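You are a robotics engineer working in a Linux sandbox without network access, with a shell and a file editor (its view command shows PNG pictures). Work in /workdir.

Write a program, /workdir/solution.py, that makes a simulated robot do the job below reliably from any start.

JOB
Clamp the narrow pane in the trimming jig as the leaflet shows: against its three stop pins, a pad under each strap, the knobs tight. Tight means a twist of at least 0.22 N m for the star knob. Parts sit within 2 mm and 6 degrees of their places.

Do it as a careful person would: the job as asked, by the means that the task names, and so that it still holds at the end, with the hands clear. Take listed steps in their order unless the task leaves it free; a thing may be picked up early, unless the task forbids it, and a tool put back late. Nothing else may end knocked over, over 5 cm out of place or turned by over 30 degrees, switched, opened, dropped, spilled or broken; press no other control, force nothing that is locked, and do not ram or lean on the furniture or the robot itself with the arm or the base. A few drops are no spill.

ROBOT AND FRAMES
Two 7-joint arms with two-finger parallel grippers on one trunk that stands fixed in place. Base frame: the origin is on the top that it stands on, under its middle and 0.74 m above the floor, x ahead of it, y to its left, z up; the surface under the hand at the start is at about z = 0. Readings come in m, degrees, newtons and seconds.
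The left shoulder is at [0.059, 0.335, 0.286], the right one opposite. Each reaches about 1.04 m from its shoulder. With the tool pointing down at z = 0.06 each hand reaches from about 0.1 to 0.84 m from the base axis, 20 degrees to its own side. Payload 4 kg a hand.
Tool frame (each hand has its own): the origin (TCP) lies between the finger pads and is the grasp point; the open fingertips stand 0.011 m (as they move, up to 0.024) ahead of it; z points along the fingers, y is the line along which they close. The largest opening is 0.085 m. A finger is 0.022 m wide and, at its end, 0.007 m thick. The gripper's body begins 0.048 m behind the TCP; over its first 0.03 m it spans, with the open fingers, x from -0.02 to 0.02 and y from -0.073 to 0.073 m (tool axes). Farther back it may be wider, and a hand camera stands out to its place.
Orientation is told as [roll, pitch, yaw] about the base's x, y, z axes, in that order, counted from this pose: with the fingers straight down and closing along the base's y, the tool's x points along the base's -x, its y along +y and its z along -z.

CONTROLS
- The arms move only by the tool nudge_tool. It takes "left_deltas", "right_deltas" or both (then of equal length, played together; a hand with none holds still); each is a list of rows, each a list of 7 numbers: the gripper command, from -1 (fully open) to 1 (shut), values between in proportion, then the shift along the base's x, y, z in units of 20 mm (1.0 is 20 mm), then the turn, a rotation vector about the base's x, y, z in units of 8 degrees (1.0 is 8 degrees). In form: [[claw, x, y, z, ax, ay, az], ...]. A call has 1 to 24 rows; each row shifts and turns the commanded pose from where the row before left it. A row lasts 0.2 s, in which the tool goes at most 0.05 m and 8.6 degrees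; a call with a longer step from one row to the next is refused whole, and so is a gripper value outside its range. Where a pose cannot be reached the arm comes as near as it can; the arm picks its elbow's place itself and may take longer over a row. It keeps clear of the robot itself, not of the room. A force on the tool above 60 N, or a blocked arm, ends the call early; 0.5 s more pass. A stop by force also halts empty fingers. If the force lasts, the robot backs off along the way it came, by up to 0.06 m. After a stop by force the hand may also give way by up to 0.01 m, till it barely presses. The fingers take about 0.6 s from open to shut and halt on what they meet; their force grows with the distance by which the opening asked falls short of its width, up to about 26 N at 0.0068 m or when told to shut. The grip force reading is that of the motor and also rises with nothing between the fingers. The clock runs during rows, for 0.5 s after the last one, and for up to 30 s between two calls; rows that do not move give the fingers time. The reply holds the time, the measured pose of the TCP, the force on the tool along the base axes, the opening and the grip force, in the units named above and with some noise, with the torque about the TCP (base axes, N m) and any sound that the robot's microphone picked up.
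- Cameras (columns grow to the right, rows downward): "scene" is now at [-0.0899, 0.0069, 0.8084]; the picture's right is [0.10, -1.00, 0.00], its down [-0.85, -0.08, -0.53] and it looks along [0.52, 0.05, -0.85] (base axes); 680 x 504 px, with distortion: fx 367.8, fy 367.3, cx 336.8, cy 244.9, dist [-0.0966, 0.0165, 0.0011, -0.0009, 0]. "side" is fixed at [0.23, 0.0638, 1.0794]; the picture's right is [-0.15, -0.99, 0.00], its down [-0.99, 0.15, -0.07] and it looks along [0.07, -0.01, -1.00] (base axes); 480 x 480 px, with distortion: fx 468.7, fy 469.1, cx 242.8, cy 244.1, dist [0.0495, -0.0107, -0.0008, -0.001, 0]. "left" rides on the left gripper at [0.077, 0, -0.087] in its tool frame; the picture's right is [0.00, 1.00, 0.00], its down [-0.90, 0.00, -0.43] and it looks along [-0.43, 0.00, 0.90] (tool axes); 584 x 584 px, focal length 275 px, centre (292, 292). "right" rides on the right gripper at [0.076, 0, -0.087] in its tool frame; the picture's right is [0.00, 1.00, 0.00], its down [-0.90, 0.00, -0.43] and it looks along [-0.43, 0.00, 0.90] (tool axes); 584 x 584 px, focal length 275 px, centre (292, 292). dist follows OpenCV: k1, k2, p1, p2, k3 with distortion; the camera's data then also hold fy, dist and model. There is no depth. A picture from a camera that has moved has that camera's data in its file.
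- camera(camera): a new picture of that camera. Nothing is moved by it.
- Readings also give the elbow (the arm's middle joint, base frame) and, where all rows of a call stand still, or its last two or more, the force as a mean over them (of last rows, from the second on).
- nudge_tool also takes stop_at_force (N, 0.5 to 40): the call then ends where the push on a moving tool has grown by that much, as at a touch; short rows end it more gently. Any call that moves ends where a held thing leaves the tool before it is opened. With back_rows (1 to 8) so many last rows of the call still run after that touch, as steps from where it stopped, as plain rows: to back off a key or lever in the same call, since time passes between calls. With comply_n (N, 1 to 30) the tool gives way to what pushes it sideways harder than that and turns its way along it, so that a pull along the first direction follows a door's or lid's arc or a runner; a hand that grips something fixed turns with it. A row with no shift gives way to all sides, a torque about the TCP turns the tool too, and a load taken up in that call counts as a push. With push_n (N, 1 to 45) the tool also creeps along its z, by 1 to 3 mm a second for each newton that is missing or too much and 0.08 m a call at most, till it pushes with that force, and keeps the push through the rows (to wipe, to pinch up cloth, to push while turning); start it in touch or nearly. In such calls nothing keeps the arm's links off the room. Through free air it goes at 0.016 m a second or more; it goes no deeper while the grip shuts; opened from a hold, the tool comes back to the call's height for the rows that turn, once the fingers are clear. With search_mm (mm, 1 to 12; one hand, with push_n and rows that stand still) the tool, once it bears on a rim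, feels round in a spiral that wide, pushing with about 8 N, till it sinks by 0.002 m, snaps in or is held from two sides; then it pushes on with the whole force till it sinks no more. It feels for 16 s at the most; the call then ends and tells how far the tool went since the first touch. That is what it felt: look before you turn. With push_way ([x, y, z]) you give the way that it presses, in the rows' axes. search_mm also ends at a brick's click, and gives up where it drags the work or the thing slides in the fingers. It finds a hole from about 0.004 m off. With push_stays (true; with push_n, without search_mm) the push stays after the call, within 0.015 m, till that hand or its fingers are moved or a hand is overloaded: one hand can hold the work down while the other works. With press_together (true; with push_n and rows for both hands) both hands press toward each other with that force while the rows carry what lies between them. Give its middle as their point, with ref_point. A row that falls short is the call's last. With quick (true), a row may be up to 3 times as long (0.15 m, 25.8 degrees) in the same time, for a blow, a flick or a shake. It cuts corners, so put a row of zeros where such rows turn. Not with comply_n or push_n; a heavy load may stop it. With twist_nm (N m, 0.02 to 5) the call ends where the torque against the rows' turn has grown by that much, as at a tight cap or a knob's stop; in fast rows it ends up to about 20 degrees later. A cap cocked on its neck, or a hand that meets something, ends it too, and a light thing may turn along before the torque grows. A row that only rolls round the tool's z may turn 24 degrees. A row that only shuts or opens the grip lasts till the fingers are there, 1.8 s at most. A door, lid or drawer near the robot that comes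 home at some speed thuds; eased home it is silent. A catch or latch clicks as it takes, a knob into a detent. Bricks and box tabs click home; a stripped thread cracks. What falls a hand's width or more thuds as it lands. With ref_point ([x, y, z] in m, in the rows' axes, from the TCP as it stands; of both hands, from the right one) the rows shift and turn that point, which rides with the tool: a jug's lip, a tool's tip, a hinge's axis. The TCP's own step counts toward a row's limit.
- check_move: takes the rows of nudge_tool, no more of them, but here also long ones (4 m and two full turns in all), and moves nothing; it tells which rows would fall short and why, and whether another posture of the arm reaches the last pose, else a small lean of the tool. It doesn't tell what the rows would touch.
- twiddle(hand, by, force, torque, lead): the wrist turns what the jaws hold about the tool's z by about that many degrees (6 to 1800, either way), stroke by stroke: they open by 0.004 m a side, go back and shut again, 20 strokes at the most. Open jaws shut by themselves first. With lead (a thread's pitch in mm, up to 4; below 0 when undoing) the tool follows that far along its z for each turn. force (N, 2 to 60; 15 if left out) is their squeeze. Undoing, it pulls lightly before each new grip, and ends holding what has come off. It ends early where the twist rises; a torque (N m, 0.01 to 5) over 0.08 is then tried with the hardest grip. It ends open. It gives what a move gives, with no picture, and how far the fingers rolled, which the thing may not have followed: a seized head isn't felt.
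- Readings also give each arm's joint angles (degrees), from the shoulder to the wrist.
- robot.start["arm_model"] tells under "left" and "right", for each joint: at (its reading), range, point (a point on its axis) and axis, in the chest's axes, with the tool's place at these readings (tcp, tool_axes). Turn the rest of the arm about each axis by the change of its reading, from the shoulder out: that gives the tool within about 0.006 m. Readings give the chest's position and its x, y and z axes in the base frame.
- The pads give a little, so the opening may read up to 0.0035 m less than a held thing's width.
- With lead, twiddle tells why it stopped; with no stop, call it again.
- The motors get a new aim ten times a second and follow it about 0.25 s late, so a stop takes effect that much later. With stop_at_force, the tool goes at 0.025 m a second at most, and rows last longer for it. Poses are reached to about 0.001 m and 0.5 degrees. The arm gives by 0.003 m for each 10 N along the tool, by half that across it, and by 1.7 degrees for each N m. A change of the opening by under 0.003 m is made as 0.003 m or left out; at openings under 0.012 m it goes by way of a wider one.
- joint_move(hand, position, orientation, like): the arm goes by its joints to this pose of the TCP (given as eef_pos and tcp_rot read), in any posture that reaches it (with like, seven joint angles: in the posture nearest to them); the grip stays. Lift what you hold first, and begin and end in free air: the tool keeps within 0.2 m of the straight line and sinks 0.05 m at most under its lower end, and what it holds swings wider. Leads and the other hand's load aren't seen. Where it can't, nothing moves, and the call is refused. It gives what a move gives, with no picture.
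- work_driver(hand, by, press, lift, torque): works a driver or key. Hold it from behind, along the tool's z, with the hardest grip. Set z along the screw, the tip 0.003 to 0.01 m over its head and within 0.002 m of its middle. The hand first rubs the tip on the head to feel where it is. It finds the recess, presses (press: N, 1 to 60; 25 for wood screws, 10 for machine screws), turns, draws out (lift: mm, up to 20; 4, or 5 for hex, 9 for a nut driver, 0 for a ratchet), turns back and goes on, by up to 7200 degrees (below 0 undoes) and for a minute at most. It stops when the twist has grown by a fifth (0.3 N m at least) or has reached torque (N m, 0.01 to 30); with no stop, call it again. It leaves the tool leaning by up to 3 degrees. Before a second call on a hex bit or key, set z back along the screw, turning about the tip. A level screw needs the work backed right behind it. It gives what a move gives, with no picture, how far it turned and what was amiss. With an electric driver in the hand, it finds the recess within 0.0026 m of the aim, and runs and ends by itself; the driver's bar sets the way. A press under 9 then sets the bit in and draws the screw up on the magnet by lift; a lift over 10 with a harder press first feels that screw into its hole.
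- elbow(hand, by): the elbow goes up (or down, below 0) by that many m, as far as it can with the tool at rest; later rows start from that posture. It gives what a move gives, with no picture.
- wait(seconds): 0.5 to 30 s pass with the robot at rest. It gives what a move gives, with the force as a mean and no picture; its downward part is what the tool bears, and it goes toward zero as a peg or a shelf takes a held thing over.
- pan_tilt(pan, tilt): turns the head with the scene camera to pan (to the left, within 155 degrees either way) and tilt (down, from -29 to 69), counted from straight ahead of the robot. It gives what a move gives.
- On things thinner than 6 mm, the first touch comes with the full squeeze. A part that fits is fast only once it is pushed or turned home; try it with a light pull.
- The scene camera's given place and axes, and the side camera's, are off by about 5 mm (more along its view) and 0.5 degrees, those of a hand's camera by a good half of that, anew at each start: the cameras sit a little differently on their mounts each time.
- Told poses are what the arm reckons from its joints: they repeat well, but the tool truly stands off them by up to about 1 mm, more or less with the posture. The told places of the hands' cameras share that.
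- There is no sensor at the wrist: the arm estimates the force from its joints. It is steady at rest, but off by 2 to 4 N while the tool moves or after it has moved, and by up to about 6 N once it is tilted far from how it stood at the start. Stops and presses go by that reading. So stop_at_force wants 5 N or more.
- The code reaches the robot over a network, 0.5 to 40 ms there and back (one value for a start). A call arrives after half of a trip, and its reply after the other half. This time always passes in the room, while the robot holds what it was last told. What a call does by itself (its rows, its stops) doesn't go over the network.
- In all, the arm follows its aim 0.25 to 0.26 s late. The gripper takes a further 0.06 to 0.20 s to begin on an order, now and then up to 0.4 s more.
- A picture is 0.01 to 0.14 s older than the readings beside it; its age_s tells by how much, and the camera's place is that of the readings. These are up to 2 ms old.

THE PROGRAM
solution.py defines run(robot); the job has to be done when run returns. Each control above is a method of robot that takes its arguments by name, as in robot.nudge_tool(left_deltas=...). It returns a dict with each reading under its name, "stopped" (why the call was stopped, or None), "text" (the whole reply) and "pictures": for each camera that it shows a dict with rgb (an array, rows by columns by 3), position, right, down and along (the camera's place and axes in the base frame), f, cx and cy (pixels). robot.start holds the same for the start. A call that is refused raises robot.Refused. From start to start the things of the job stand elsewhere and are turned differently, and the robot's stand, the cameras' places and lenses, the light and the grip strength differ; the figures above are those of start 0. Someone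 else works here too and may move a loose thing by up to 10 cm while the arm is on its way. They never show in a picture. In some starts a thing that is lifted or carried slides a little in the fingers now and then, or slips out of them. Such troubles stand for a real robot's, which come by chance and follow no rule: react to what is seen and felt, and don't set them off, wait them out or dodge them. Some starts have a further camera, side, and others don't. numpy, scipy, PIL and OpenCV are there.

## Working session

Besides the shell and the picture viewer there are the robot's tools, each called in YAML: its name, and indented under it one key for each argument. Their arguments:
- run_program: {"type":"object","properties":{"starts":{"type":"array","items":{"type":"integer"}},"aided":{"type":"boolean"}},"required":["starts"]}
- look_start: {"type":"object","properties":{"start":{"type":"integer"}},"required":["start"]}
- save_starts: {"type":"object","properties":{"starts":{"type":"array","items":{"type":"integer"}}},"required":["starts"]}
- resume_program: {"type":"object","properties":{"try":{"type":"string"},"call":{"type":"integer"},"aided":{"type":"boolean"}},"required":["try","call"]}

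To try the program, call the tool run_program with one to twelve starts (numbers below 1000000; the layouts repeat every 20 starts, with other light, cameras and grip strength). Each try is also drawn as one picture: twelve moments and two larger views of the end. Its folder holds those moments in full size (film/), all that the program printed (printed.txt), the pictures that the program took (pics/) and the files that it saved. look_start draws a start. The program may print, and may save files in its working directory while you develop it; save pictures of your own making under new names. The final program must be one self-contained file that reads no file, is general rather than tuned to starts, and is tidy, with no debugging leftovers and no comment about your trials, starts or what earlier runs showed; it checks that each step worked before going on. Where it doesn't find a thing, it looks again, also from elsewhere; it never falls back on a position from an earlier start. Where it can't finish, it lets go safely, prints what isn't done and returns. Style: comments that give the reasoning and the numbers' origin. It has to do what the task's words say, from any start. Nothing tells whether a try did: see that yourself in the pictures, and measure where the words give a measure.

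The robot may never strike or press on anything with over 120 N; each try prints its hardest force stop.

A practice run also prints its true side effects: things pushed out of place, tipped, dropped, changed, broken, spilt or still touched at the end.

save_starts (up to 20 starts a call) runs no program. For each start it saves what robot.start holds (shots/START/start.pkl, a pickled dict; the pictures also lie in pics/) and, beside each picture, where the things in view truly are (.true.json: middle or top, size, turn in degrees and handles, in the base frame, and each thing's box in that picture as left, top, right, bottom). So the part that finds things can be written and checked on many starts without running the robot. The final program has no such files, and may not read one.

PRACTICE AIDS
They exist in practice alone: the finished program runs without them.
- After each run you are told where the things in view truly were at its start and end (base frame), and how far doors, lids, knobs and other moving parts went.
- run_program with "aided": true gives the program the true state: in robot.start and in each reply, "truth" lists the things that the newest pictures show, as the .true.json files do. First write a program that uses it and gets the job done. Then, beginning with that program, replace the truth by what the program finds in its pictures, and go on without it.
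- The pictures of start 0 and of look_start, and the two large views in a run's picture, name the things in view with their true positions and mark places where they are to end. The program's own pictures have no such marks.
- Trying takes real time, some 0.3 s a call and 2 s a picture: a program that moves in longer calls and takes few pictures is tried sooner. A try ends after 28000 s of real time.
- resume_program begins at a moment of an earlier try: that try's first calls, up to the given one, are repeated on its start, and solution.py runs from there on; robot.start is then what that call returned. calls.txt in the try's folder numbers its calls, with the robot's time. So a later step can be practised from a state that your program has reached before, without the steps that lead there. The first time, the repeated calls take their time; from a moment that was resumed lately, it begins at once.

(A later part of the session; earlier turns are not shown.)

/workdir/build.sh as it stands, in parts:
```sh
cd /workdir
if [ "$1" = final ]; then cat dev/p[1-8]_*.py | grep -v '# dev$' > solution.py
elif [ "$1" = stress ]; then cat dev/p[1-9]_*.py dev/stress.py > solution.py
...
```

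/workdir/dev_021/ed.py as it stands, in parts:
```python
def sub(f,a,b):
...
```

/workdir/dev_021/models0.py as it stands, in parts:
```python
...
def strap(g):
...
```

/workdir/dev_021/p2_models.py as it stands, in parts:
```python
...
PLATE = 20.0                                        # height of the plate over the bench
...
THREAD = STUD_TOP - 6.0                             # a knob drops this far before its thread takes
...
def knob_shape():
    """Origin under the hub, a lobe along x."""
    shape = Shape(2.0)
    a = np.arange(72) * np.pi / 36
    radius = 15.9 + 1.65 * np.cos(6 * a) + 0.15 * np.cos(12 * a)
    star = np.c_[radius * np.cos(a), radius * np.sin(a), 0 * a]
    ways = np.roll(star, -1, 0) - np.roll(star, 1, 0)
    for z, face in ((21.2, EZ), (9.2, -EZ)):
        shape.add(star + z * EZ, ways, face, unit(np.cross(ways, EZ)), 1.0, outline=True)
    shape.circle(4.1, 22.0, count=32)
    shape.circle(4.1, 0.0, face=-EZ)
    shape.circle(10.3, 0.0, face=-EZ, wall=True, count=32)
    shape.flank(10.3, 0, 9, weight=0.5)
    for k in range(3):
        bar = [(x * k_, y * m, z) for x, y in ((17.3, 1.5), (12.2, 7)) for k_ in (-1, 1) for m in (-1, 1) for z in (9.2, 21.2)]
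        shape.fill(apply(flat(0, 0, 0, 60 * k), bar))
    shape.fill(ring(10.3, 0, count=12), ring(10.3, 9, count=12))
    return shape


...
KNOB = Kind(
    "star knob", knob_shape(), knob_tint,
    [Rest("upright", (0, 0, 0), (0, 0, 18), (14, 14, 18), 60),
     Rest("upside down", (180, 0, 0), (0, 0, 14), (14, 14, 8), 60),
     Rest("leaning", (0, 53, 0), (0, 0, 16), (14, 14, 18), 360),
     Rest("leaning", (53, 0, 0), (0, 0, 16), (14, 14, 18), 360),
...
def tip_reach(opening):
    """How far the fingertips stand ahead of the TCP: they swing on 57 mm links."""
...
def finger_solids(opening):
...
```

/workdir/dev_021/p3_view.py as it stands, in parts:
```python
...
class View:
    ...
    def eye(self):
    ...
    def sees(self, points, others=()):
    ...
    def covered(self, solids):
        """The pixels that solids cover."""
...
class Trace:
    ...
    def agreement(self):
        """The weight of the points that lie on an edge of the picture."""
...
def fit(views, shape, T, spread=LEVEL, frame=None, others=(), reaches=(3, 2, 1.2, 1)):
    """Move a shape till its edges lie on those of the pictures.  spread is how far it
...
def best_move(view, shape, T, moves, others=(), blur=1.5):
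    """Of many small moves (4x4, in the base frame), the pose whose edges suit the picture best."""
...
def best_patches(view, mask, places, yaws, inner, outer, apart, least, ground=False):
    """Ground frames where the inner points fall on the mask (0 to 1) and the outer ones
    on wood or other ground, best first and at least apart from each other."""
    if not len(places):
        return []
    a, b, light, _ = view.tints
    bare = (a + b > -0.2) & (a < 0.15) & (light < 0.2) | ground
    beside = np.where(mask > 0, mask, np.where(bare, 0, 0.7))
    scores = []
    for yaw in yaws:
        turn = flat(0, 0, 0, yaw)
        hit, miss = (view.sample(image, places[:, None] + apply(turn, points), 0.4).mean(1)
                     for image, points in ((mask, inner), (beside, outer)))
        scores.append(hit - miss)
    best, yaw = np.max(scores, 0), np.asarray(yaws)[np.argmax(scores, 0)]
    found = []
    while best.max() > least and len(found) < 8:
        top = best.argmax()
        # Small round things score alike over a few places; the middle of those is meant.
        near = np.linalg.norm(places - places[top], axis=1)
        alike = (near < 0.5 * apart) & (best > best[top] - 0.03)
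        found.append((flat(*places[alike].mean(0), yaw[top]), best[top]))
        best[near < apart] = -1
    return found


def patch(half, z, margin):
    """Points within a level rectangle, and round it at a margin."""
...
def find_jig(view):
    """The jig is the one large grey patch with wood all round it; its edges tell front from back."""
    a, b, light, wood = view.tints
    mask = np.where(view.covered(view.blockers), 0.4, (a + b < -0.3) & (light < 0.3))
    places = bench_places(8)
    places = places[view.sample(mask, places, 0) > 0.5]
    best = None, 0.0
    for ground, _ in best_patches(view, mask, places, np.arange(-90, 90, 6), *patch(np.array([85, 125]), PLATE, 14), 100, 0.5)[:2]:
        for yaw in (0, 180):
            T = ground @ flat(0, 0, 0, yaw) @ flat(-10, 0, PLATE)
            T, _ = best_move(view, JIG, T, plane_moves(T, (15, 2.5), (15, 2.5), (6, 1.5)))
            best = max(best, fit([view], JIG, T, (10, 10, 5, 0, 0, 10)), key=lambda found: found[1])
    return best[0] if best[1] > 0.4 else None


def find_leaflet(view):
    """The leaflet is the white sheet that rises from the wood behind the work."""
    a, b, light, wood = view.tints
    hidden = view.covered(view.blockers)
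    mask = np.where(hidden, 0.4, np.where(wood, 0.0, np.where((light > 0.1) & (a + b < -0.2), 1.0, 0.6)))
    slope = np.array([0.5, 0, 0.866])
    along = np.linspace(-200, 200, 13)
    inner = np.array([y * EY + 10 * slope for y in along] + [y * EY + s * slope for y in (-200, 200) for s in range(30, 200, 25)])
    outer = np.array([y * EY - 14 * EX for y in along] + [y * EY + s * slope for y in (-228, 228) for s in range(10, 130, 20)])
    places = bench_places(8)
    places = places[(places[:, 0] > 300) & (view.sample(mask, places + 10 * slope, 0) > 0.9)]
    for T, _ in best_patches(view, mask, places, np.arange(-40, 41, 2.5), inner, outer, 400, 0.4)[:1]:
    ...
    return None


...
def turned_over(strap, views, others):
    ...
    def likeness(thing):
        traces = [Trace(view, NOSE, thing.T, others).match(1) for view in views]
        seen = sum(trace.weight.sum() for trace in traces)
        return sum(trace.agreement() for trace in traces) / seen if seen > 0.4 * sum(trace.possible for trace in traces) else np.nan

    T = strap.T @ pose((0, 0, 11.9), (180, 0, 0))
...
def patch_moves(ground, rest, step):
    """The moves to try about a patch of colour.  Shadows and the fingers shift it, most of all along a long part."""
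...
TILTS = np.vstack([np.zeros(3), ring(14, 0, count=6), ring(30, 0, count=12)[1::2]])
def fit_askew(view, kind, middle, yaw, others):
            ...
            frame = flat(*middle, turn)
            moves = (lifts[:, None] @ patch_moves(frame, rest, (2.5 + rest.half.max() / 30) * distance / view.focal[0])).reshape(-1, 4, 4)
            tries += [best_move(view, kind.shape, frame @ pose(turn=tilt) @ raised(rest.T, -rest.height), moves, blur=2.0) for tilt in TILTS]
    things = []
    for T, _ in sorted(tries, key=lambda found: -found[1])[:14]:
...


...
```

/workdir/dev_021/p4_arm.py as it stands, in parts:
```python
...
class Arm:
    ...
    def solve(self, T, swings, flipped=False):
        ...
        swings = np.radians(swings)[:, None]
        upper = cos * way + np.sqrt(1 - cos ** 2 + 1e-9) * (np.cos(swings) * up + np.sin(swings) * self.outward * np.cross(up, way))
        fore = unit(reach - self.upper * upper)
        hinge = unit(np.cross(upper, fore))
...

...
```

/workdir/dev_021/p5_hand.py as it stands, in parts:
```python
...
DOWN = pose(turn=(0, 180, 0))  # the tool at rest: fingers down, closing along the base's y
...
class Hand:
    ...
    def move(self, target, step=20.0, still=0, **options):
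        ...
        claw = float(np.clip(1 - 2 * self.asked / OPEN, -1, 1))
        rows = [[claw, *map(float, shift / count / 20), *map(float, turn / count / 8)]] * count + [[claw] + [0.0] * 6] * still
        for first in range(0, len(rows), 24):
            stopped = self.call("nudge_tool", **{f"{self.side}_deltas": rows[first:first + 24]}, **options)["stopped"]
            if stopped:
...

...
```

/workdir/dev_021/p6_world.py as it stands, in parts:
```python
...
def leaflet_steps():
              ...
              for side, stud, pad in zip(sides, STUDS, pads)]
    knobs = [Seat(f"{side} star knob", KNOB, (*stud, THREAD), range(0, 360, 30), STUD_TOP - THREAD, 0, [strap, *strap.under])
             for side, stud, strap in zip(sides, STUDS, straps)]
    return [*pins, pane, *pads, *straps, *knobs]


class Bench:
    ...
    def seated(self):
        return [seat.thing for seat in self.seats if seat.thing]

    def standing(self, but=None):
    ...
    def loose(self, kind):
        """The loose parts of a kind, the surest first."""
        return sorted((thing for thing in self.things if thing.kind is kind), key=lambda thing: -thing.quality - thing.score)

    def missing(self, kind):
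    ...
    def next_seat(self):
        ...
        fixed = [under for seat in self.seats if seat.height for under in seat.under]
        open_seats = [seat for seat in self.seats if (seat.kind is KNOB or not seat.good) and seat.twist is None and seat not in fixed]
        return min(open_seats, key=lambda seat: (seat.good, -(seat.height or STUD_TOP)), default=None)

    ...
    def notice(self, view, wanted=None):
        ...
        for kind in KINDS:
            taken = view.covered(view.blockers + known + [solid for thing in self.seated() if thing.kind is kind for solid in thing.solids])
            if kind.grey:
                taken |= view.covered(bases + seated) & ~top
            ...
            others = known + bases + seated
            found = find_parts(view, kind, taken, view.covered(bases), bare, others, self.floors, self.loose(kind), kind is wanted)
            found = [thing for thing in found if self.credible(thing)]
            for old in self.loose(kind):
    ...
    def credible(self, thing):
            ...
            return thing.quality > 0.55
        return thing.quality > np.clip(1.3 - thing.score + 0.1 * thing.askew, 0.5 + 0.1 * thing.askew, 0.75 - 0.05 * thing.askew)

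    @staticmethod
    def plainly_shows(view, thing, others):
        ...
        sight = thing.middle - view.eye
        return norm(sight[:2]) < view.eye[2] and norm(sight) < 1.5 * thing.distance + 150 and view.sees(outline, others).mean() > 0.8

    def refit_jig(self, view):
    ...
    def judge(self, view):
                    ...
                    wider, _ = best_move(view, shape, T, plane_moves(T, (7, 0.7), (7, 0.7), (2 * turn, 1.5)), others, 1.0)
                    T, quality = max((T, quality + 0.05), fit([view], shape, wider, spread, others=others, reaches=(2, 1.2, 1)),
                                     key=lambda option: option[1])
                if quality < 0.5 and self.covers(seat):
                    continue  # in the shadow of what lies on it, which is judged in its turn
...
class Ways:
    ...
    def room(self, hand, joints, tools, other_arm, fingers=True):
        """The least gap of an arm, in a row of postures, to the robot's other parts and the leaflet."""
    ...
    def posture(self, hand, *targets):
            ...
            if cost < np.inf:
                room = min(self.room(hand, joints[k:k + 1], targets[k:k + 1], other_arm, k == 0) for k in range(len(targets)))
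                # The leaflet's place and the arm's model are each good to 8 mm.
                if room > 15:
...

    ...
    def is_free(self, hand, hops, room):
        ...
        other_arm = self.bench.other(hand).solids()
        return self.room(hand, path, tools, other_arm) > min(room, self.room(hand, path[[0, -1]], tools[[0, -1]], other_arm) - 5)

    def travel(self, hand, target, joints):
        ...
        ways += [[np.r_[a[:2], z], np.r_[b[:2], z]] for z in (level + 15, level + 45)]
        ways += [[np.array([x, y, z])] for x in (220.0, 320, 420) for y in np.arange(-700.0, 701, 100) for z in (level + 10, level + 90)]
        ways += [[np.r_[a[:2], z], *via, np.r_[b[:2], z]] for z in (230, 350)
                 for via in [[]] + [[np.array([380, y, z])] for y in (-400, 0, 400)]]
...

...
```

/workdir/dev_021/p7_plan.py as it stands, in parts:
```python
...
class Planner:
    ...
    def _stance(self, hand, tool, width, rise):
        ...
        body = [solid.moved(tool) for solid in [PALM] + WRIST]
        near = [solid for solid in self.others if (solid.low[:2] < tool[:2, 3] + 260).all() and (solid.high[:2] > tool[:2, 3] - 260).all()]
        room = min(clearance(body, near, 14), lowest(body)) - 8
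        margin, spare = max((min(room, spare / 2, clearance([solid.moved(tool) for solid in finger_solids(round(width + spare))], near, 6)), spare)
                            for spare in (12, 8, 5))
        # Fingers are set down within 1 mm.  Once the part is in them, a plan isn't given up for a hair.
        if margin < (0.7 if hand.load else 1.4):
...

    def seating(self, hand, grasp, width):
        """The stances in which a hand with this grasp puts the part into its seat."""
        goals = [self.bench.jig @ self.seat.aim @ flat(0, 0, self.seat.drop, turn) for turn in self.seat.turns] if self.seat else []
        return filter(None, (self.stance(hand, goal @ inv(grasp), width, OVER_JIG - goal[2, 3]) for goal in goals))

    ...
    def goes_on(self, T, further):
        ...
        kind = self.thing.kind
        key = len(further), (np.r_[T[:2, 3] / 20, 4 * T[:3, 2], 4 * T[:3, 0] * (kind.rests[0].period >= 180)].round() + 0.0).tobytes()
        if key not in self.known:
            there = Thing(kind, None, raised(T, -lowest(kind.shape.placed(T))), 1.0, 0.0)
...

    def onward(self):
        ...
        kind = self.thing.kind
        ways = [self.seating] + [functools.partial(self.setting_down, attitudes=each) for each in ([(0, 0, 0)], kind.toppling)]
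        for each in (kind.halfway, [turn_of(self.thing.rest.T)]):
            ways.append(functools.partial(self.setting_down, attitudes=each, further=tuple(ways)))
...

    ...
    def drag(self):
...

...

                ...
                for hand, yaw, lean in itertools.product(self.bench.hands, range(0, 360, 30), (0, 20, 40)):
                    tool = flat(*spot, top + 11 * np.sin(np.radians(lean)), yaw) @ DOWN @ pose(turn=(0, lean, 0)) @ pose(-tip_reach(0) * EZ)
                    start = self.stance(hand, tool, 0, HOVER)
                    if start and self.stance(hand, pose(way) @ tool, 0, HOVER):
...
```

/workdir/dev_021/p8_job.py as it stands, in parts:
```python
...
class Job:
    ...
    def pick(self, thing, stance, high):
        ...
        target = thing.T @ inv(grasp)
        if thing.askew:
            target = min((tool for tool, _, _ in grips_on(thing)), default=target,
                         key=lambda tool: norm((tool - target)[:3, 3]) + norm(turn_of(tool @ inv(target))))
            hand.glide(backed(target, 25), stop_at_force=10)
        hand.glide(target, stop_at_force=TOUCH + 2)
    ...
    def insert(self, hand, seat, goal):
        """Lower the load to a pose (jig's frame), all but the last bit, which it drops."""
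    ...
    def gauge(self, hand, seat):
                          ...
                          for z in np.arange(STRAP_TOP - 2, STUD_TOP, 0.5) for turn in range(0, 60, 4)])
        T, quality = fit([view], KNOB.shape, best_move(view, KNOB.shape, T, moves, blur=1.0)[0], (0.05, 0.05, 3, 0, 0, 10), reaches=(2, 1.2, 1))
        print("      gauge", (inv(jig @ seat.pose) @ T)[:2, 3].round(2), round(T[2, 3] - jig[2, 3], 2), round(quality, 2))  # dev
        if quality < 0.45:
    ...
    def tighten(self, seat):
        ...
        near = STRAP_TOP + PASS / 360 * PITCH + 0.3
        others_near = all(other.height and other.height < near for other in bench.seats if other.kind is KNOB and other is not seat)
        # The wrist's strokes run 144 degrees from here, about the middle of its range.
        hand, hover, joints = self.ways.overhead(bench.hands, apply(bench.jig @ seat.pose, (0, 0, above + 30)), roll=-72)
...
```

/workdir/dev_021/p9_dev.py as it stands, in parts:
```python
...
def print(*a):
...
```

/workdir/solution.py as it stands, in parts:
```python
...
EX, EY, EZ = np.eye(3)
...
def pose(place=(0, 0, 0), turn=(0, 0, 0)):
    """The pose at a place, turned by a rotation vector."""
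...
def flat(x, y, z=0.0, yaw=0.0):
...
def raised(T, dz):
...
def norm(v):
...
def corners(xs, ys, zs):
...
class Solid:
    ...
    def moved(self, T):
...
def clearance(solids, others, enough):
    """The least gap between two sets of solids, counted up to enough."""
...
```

```bash
cd /workdir; cp solution.py /tmp/before.py; python3 - <<'E'
import sys
sys.path.insert(0,'dev')
from ed import *
sub('p2_models.py','''        bar = [(x * k_, y * m, z) for x, y in ((17.3, 1.5), (12.2, 7)) for k_ in (-1, 1) for m in (-1, 1) for z in (9.2, 21.2)]
''','''        bar = np.vstack([corners((-x, x), (-y, y), (9.2, 21.2)) for x, y in ((17.3, 1.5), (12.2, 7))])
''')
sub('p3_view.py','''    for ground, _ in best_patches(view, mask, places, np.arange(-90, 90, 6), *patch(np.array([85, 125]), PLATE, 14), 100, 0.5)[:2]:
''','''    inner, outer = patch(np.array([85, 125]), PLATE, 14)
    for ground, _ in best_patches(view, mask, places, np.arange(-90, 90, 6), inner, outer, 100, 0.5)[:2]:
''')
sub('p3_view.py','''    a, b, light, wood = view.tints
    mask = np.where(view.covered(view.blockers), 0.4, (a + b < -0.3)''','''    a, b, light, _ = view.tints
    mask = np.where(view.covered(view.blockers), 0.4, (a + b < -0.3)''')
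sub('p3_view.py','''    a, b, light, _ = view.tints
    blue = ''','''    _, b, _, _ = view.tints
    blue = ''')
sub('p3_view.py','''for y in along] + [y * EY + s * slope for y in (-200, 200)''','''for y in along]
                     + [y * EY + s * slope for y in (-200, 200)''')
sub('p3_view.py','''for y in along] + [y * EY + s * slope for y in (-228, 228)''','''for y in along]
                     + [y * EY + s * slope for y in (-228, 228)''')
sub('p3_view.py','''        seen = sum(trace.weight.sum() for trace in traces)
        return sum(trace.agreement() for trace in traces) / seen if seen > 0.4 * sum(trace.possible for trace in traces) else np.nan
''','''        seen, possible = sum(trace.weight.sum() for trace in traces), sum(trace.possible for trace in traces)
        return sum(trace.agreement() for trace in traces) / seen if seen > 0.4 * possible else np.nan
''')
sub('p3_view.py','''            moves = (lifts[:, None] @ patch_moves(frame, rest, (2.5 + rest.half.max() / 30) * distance / view.focal[0])).reshape(-1, 4, 4)
            tries += [best_move(view, kind.shape, frame @ pose(turn=tilt) @ raised(rest.T, -rest.height), moves, blur=2.0) for tilt in TILTS]
''','''            step = (2.5 + rest.half.max() / 30) * distance / view.focal[0]
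            moves = (lifts[:, None] @ patch_moves(frame, rest, step)).reshape(-1, 4, 4)
            guesses = (frame @ pose(turn=tilt) @ raised(rest.T, -rest.height) for tilt in TILTS)
            tries += [best_move(view, kind.shape, T, moves, blur=2.0) for T in guesses]
''')
sub('p4_arm.py','''        upper = cos * way + np.sqrt(1 - cos ** 2 + 1e-9) * (np.cos(swings) * up + np.sin(swings) * self.outward * np.cross(up, way))
''','''        aside = np.cos(swings) * up + np.sin(swings) * self.outward * np.cross(up, way)
        upper = cos * way + np.sqrt(1 - cos ** 2 + 1e-9) * aside
''')
sub('p5_hand.py','''] * count + [[claw] + [0.0] * 6] * still
''','''] * count
        rows += [[claw] + [0.0] * 6] * still
''')
sub('p6_world.py','''STUD_TOP - THREAD, 0, [strap, *strap.under])
             for side''','''STUD_TOP - THREAD, 0,
                  [strap, *strap.under]) for side''')
sub('p6_world.py','''if thing.kind is kind), key=lambda thing: -thing.quality - thing.score)''','''if thing.kind is kind),
                      key=lambda thing: -thing.quality - thing.score)''')
sub('p6_world.py','''for seat in self.seats if (seat.kind is KNOB or not seat.good) and seat.twist''','''for seat in self.seats
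                      if (seat.kind is KNOB or not seat.good) and seat.twist''')
sub('p6_world.py','''            taken = view.covered(view.blockers + known + [solid for thing in self.seated() if thing.kind is kind for solid in thing.solids])
''','''            alike = [solid for thing in self.seated() if thing.kind is kind for solid in thing.solids]
            taken = view.covered(view.blockers + known + alike)
''')
sub('p6_world.py','''bare, others, self.floors, self.loose(kind), kind is wanted)''','''bare, others, self.floors,
                               self.loose(kind), kind is wanted)''')
sub('p6_world.py','''        return thing.quality > np.clip(1.3 - thing.score + 0.1 * thing.askew, 0.5 + 0.1 * thing.askew, 0.75 - 0.05 * thing.askew)
''','''        if thing.askew:
            return thing.quality > np.clip(1.4 - thing.score, 0.6, 0.7)
        return thing.quality > np.clip(1.3 - thing.score, 0.5, 0.75)
''')
sub('p6_world.py','''        return norm(sight[:2]) < view.eye[2] and norm(sight) < 1.5 * thing.distance + 150 and view.sees(outline, others).mean() > 0.8
''','''        near = norm(sight[:2]) < view.eye[2] and norm(sight) < 1.5 * thing.distance + 150
        return near and view.sees(outline, others).mean() > 0.8
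''')
sub('p6_world.py','''                    T, quality = max((T, quality + 0.05), fit([view], shape, wider, spread, others=others, reaches=(2, 1.2, 1)),
                                     key=lambda option: option[1])
''','''                    further = fit([view], shape, wider, spread, others=others, reaches=(2, 1.2, 1))
                    T, quality = max((T, quality + 0.05), further, key=lambda option: option[1])
''')
sub('p6_world.py','''other_arm, k == 0) for k in range(len(targets)))''','''other_arm, k == 0)
                           for k in range(len(targets)))''')
sub('p6_world.py','''        return self.room(hand, path, tools, other_arm) > min(room, self.room(hand, path[[0, -1]], tools[[0, -1]], other_arm) - 5)
''','''        at_ends = self.room(hand, path[[0, -1]], tools[[0, -1]], other_arm)
        return self.room(hand, path, tools, other_arm) > min(room, at_ends - 5)
''')
sub('p6_world.py','''for y in np.arange(-700.0, 701, 100) for z in''','''for y in np.arange(-700.0, 701, 100)
                 for z in''')
sub('p7_plan.py','''for solid in self.others if (solid.low[:2] < tool''','''for solid in self.others
                if (solid.low[:2] < tool''')
sub('p7_plan.py','''        margin, spare = max((min(room, spare / 2, clearance([solid.moved(tool) for solid in finger_solids(round(width + spare))], near, 6)), spare)
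                            for spare in (12, 8, 5))
''','''        fingers = {spare: [solid.moved(tool) for solid in finger_solids(round(width + spare))] for spare in (12, 8, 5)}
        margin, spare = max((min(room, spare / 2, clearance(fingers[spare], near, 6)), spare) for spare in fingers)
''')
sub('p7_plan.py','''        goals = [self.bench.jig @ self.seat.aim @ flat(0, 0, self.seat.drop, turn) for turn in self.seat.turns] if self.seat else []
''','''        seat = self.seat
        goals = [self.bench.jig @ seat.aim @ flat(0, 0, seat.drop, turn) for turn in seat.turns] if seat else []
''')
sub('p7_plan.py','''        key = len(further), (np.r_[T[:2, 3] / 20, 4 * T[:3, 2], 4 * T[:3, 0] * (kind.rests[0].period >= 180)].round() + 0.0).tobytes()
''','''        roughly = np.r_[T[:2, 3] / 20, 4 * T[:3, 2], 4 * T[:3, 0] * (kind.rests[0].period >= 180)].round() + 0.0
        key = len(further), roughly.tobytes()
''')
sub('p7_plan.py','''        ways = [self.seating] + [functools.partial''','''        ways = [self.seating]
        ways += [functools.partial''')
sub('p7_plan.py','''                    tool = flat(*spot, top + 11 * np.sin(np.radians(lean)), yaw) @ DOWN @ pose(turn=(0, lean, 0)) @ pose(-tip_reach(0) * EZ)
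''','''                    tips = flat(*spot, top + 11 * np.sin(np.radians(lean)), yaw) @ DOWN @ pose(turn=(0, lean, 0))
                    tool = tips @ pose(-tip_reach(0) * EZ)
''')
sub('p8_job.py','''        T, quality = fit([view], KNOB.shape, best_move(view, KNOB.shape, T, moves, blur=1.0)[0], (0.05, 0.05, 3, 0, 0, 10), reaches=(2, 1.2, 1))
''','''        T, _ = best_move(view, KNOB.shape, T, moves, blur=1.0)
        T, quality = fit([view], KNOB.shape, T, (0.05, 0.05, 3, 0, 0, 10), reaches=(2, 1.2, 1))
''')
sub('p8_job.py','''other.height < near for other in bench.seats''','''other.height < near
                          for other in bench.seats''')
# exactly two blank lines between the parts
import glob
for k,f in enumerate(sorted(glob.glob('dev/p[1-8]_*.py'))):
    s=open(f).read().strip('\n')+'\n'
    open(f,'w').write(('\n\n' if k else '')+s)
E
sh build.sh final; diff /tmp/before.py solution.py | grep -c '^[<>]'; awk 'length>124' solution.py | wc -l; python3 - <<'E'
import importlib.util,numpy as np
def load(p,n):
    s=importlib.util.spec_from_file_location(n,p); m=importlib.util.module_from_spec(s); s.loader.exec_module(m); return m
a,b=load('/tmp/before.py','a'),load('/workdir/solution.py','b')
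for s,t in zip(a.KNOB.shape.solids,b.KNOB.shape.solids):
    print(np.allclose(s.points,t.points), np.allclose(s.planes,t.planes), s.wire.shape==t.wire.shape)
E
diff /tmp/before.py solution.py
```

```text
94
0
True True True
True True True
True True True
True True True
349c349
<         bar = [(x * k_, y * m, z) for x, y in ((17.3, 1.5), (12.2, 7)) for k_ in (-1, 1) for m in (-1, 1) for z in (9.2, 21.2)]
---
>         bar = np.vstack([corners((-x, x), (-y, y), (9.2, 21.2)) for x, y in ((17.3, 1.5), (12.2, 7))])
765c765
<     a, b, light, wood = view.tints
---
>     a, b, light, _ = view.tints
770c770,771
<     for ground, _ in best_patches(view, mask, places, np.arange(-90, 90, 6), *patch(np.array([85, 125]), PLATE, 14), 100, 0.5)[:2]:
---
>     inner, outer = patch(np.array([85, 125]), PLATE, 14)
>     for ground, _ in best_patches(view, mask, places, np.arange(-90, 90, 6), inner, outer, 100, 0.5)[:2]:
785,786c786,789
<     inner = np.array([y * EY + 10 * slope for y in along] + [y * EY + s * slope for y in (-200, 200) for s in range(30, 200, 25)])
<     outer = np.array([y * EY - 14 * EX for y in along] + [y * EY + s * slope for y in (-228, 228) for s in range(10, 130, 20)])
---
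>     inner = np.array([y * EY + 10 * slope for y in along]
>                      + [y * EY + s * slope for y in (-200, 200) for s in range(30, 200, 25)])
>     outer = np.array([y * EY - 14 * EX for y in along]
>                      + [y * EY + s * slope for y in (-228, 228) for s in range(10, 130, 20)])
797c800
<     a, b, light, _ = view.tints
---
>     _, b, _, _ = view.tints
845,846c848,849
<         seen = sum(trace.weight.sum() for trace in traces)
<         return sum(trace.agreement() for trace in traces) / seen if seen > 0.4 * sum(trace.possible for trace in traces) else np.nan
---
>         seen, possible = sum(trace.weight.sum() for trace in traces), sum(trace.possible for trace in traces)
>         return sum(trace.agreement() for trace in traces) / seen if seen > 0.4 * possible else np.nan
896,897c899,902
<             moves = (lifts[:, None] @ patch_moves(frame, rest, (2.5 + rest.half.max() / 30) * distance / view.focal[0])).reshape(-1, 4, 4)
<             tries += [best_move(view, kind.shape, frame @ pose(turn=tilt) @ raised(rest.T, -rest.height), moves, blur=2.0) for tilt in TILTS]
---
>             step = (2.5 + rest.half.max() / 30) * distance / view.focal[0]
>             moves = (lifts[:, None] @ patch_moves(frame, rest, step)).reshape(-1, 4, 4)
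>             guesses = (frame @ pose(turn=tilt) @ raised(rest.T, -rest.height) for tilt in TILTS)
>             tries += [best_move(view, kind.shape, T, moves, blur=2.0) for T in guesses]
964a970
> 
1014c1020,1021
<         upper = cos * way + np.sqrt(1 - cos ** 2 + 1e-9) * (np.cos(swings) * up + np.sin(swings) * self.outward * np.cross(up, way))
---
>         aside = np.cos(swings) * up + np.sin(swings) * self.outward * np.cross(up, way)
>         upper = cos * way + np.sqrt(1 - cos ** 2 + 1e-9) * aside
1039d1045
< 
1114c1120,1121
<         rows = [[claw, *map(float, shift / count / 20), *map(float, turn / count / 8)]] * count + [[claw] + [0.0] * 6] * still
---
>         rows = [[claw, *map(float, shift / count / 20), *map(float, turn / count / 8)]] * count
>         rows += [[claw] + [0.0] * 6] * still
1224,1225c1231,1232
<     knobs = [Seat(f"{side} star knob", KNOB, (*stud, THREAD), range(0, 360, 30), STUD_TOP - THREAD, 0, [strap, *strap.under])
<              for side, stud, strap in zip(sides, STUDS, straps)]
---
>     knobs = [Seat(f"{side} star knob", KNOB, (*stud, THREAD), range(0, 360, 30), STUD_TOP - THREAD, 0,
>                   [strap, *strap.under]) for side, stud, strap in zip(sides, STUDS, straps)]
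1257c1264,1265
<         return sorted((thing for thing in self.things if thing.kind is kind), key=lambda thing: -thing.quality - thing.score)
---
>         return sorted((thing for thing in self.things if thing.kind is kind),
>                       key=lambda thing: -thing.quality - thing.score)
1282c1290,1291
<         open_seats = [seat for seat in self.seats if (seat.kind is KNOB or not seat.good) and seat.twist is None and seat not in fixed]
---
>         open_seats = [seat for seat in self.seats
>                       if (seat.kind is KNOB or not seat.good) and seat.twist is None and seat not in fixed]
1335c1344,1345
<             taken = view.covered(view.blockers + known + [solid for thing in self.seated() if thing.kind is kind for solid in thing.solids])
---
>             alike = [solid for thing in self.seated() if thing.kind is kind for solid in thing.solids]
>             taken = view.covered(view.blockers + known + alike)
1340c1350,1351
<             found = find_parts(view, kind, taken, view.covered(bases), bare, others, self.floors, self.loose(kind), kind is wanted)
---
>             found = find_parts(view, kind, taken, view.covered(bases), bare, others, self.floors,
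>                                self.loose(kind), kind is wanted)
1363c1374,1376
<         return thing.quality > np.clip(1.3 - thing.score + 0.1 * thing.askew, 0.5 + 0.1 * thing.askew, 0.75 - 0.05 * thing.askew)
---
>         if thing.askew:
>             return thing.quality > np.clip(1.4 - thing.score, 0.6, 0.7)
>         return thing.quality > np.clip(1.3 - thing.score, 0.5, 0.75)
1370c1383,1384
<         return norm(sight[:2]) < view.eye[2] and norm(sight) < 1.5 * thing.distance + 150 and view.sees(outline, others).mean() > 0.8
---
>         near = norm(sight[:2]) < view.eye[2] and norm(sight) < 1.5 * thing.distance + 150
>         return near and view.sees(outline, others).mean() > 0.8
1395,1396c1409,1410
<                     T, quality = max((T, quality + 0.05), fit([view], shape, wider, spread, others=others, reaches=(2, 1.2, 1)),
<                                      key=lambda option: option[1])
---
>                     further = fit([view], shape, wider, spread, others=others, reaches=(2, 1.2, 1))
>                     T, quality = max((T, quality + 0.05), further, key=lambda option: option[1])
1451c1465,1466
<                 room = min(self.room(hand, joints[k:k + 1], targets[k:k + 1], other_arm, k == 0) for k in range(len(targets)))
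---
>                 room = min(self.room(hand, joints[k:k + 1], targets[k:k + 1], other_arm, k == 0)
>                            for k in range(len(targets)))
1504c1519,1520
<         return self.room(hand, path, tools, other_arm) > min(room, self.room(hand, path[[0, -1]], tools[[0, -1]], other_arm) - 5)
---
>         at_ends = self.room(hand, path[[0, -1]], tools[[0, -1]], other_arm)
>         return self.room(hand, path, tools, other_arm) > min(room, at_ends - 5)
1512c1528,1529
<         ways += [[np.array([x, y, z])] for x in (220.0, 320, 420) for y in np.arange(-700.0, 701, 100) for z in (level + 10, level + 90)]
---
>         ways += [[np.array([x, y, z])] for x in (220.0, 320, 420) for y in np.arange(-700.0, 701, 100)
>                  for z in (level + 10, level + 90)]
1639c1656,1657
<         near = [solid for solid in self.others if (solid.low[:2] < tool[:2, 3] + 260).all() and (solid.high[:2] > tool[:2, 3] - 260).all()]
---
>         near = [solid for solid in self.others
>                 if (solid.low[:2] < tool[:2, 3] + 260).all() and (solid.high[:2] > tool[:2, 3] - 260).all()]
1641,1642c1659,1660
<         margin, spare = max((min(room, spare / 2, clearance([solid.moved(tool) for solid in finger_solids(round(width + spare))], near, 6)), spare)
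<                             for spare in (12, 8, 5))
---
>         fingers = {spare: [solid.moved(tool) for solid in finger_solids(round(width + spare))] for spare in (12, 8, 5)}
>         margin, spare = max((min(room, spare / 2, clearance(fingers[spare], near, 6)), spare) for spare in fingers)
1650c1668,1669
<         goals = [self.bench.jig @ self.seat.aim @ flat(0, 0, self.seat.drop, turn) for turn in self.seat.turns] if self.seat else []
---
>         seat = self.seat
>         goals = [self.bench.jig @ seat.aim @ flat(0, 0, seat.drop, turn) for turn in seat.turns] if seat else []
1695c1714,1715
<         key = len(further), (np.r_[T[:2, 3] / 20, 4 * T[:3, 2], 4 * T[:3, 0] * (kind.rests[0].period >= 180)].round() + 0.0).tobytes()
---
>         roughly = np.r_[T[:2, 3] / 20, 4 * T[:3, 2], 4 * T[:3, 0] * (kind.rests[0].period >= 180)].round() + 0.0
>         key = len(further), roughly.tobytes()
1706c1726,1727
<         ways = [self.seating] + [functools.partial(self.setting_down, attitudes=each) for each in ([(0, 0, 0)], kind.toppling)]
---
>         ways = [self.seating]
>         ways += [functools.partial(self.setting_down, attitudes=each) for each in ([(0, 0, 0)], kind.toppling)]
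1748c1769,1770
<                     tool = flat(*spot, top + 11 * np.sin(np.radians(lean)), yaw) @ DOWN @ pose(turn=(0, lean, 0)) @ pose(-tip_reach(0) * EZ)
---
>                     tips = flat(*spot, top + 11 * np.sin(np.radians(lean)), yaw) @ DOWN @ pose(turn=(0, lean, 0))
>                     tool = tips @ pose(-tip_reach(0) * EZ)
2085c2107,2108
<         T, quality = fit([view], KNOB.shape, best_move(view, KNOB.shape, T, moves, blur=1.0)[0], (0.05, 0.05, 3, 0, 0, 10), reaches=(2, 1.2, 1))
---
>         T, _ = best_move(view, KNOB.shape, T, moves, blur=1.0)
>         T, quality = fit([view], KNOB.shape, T, (0.05, 0.05, 3, 0, 0, 10), reaches=(2, 1.2, 1))
2098c2121,2122
<         others_near = all(other.height and other.height < near for other in bench.seats if other.kind is KNOB and other is not seat)
---
>         others_near = all(other.height and other.height < near
>                           for other in bench.seats if other.kind is KNOB and other is not seat)
```

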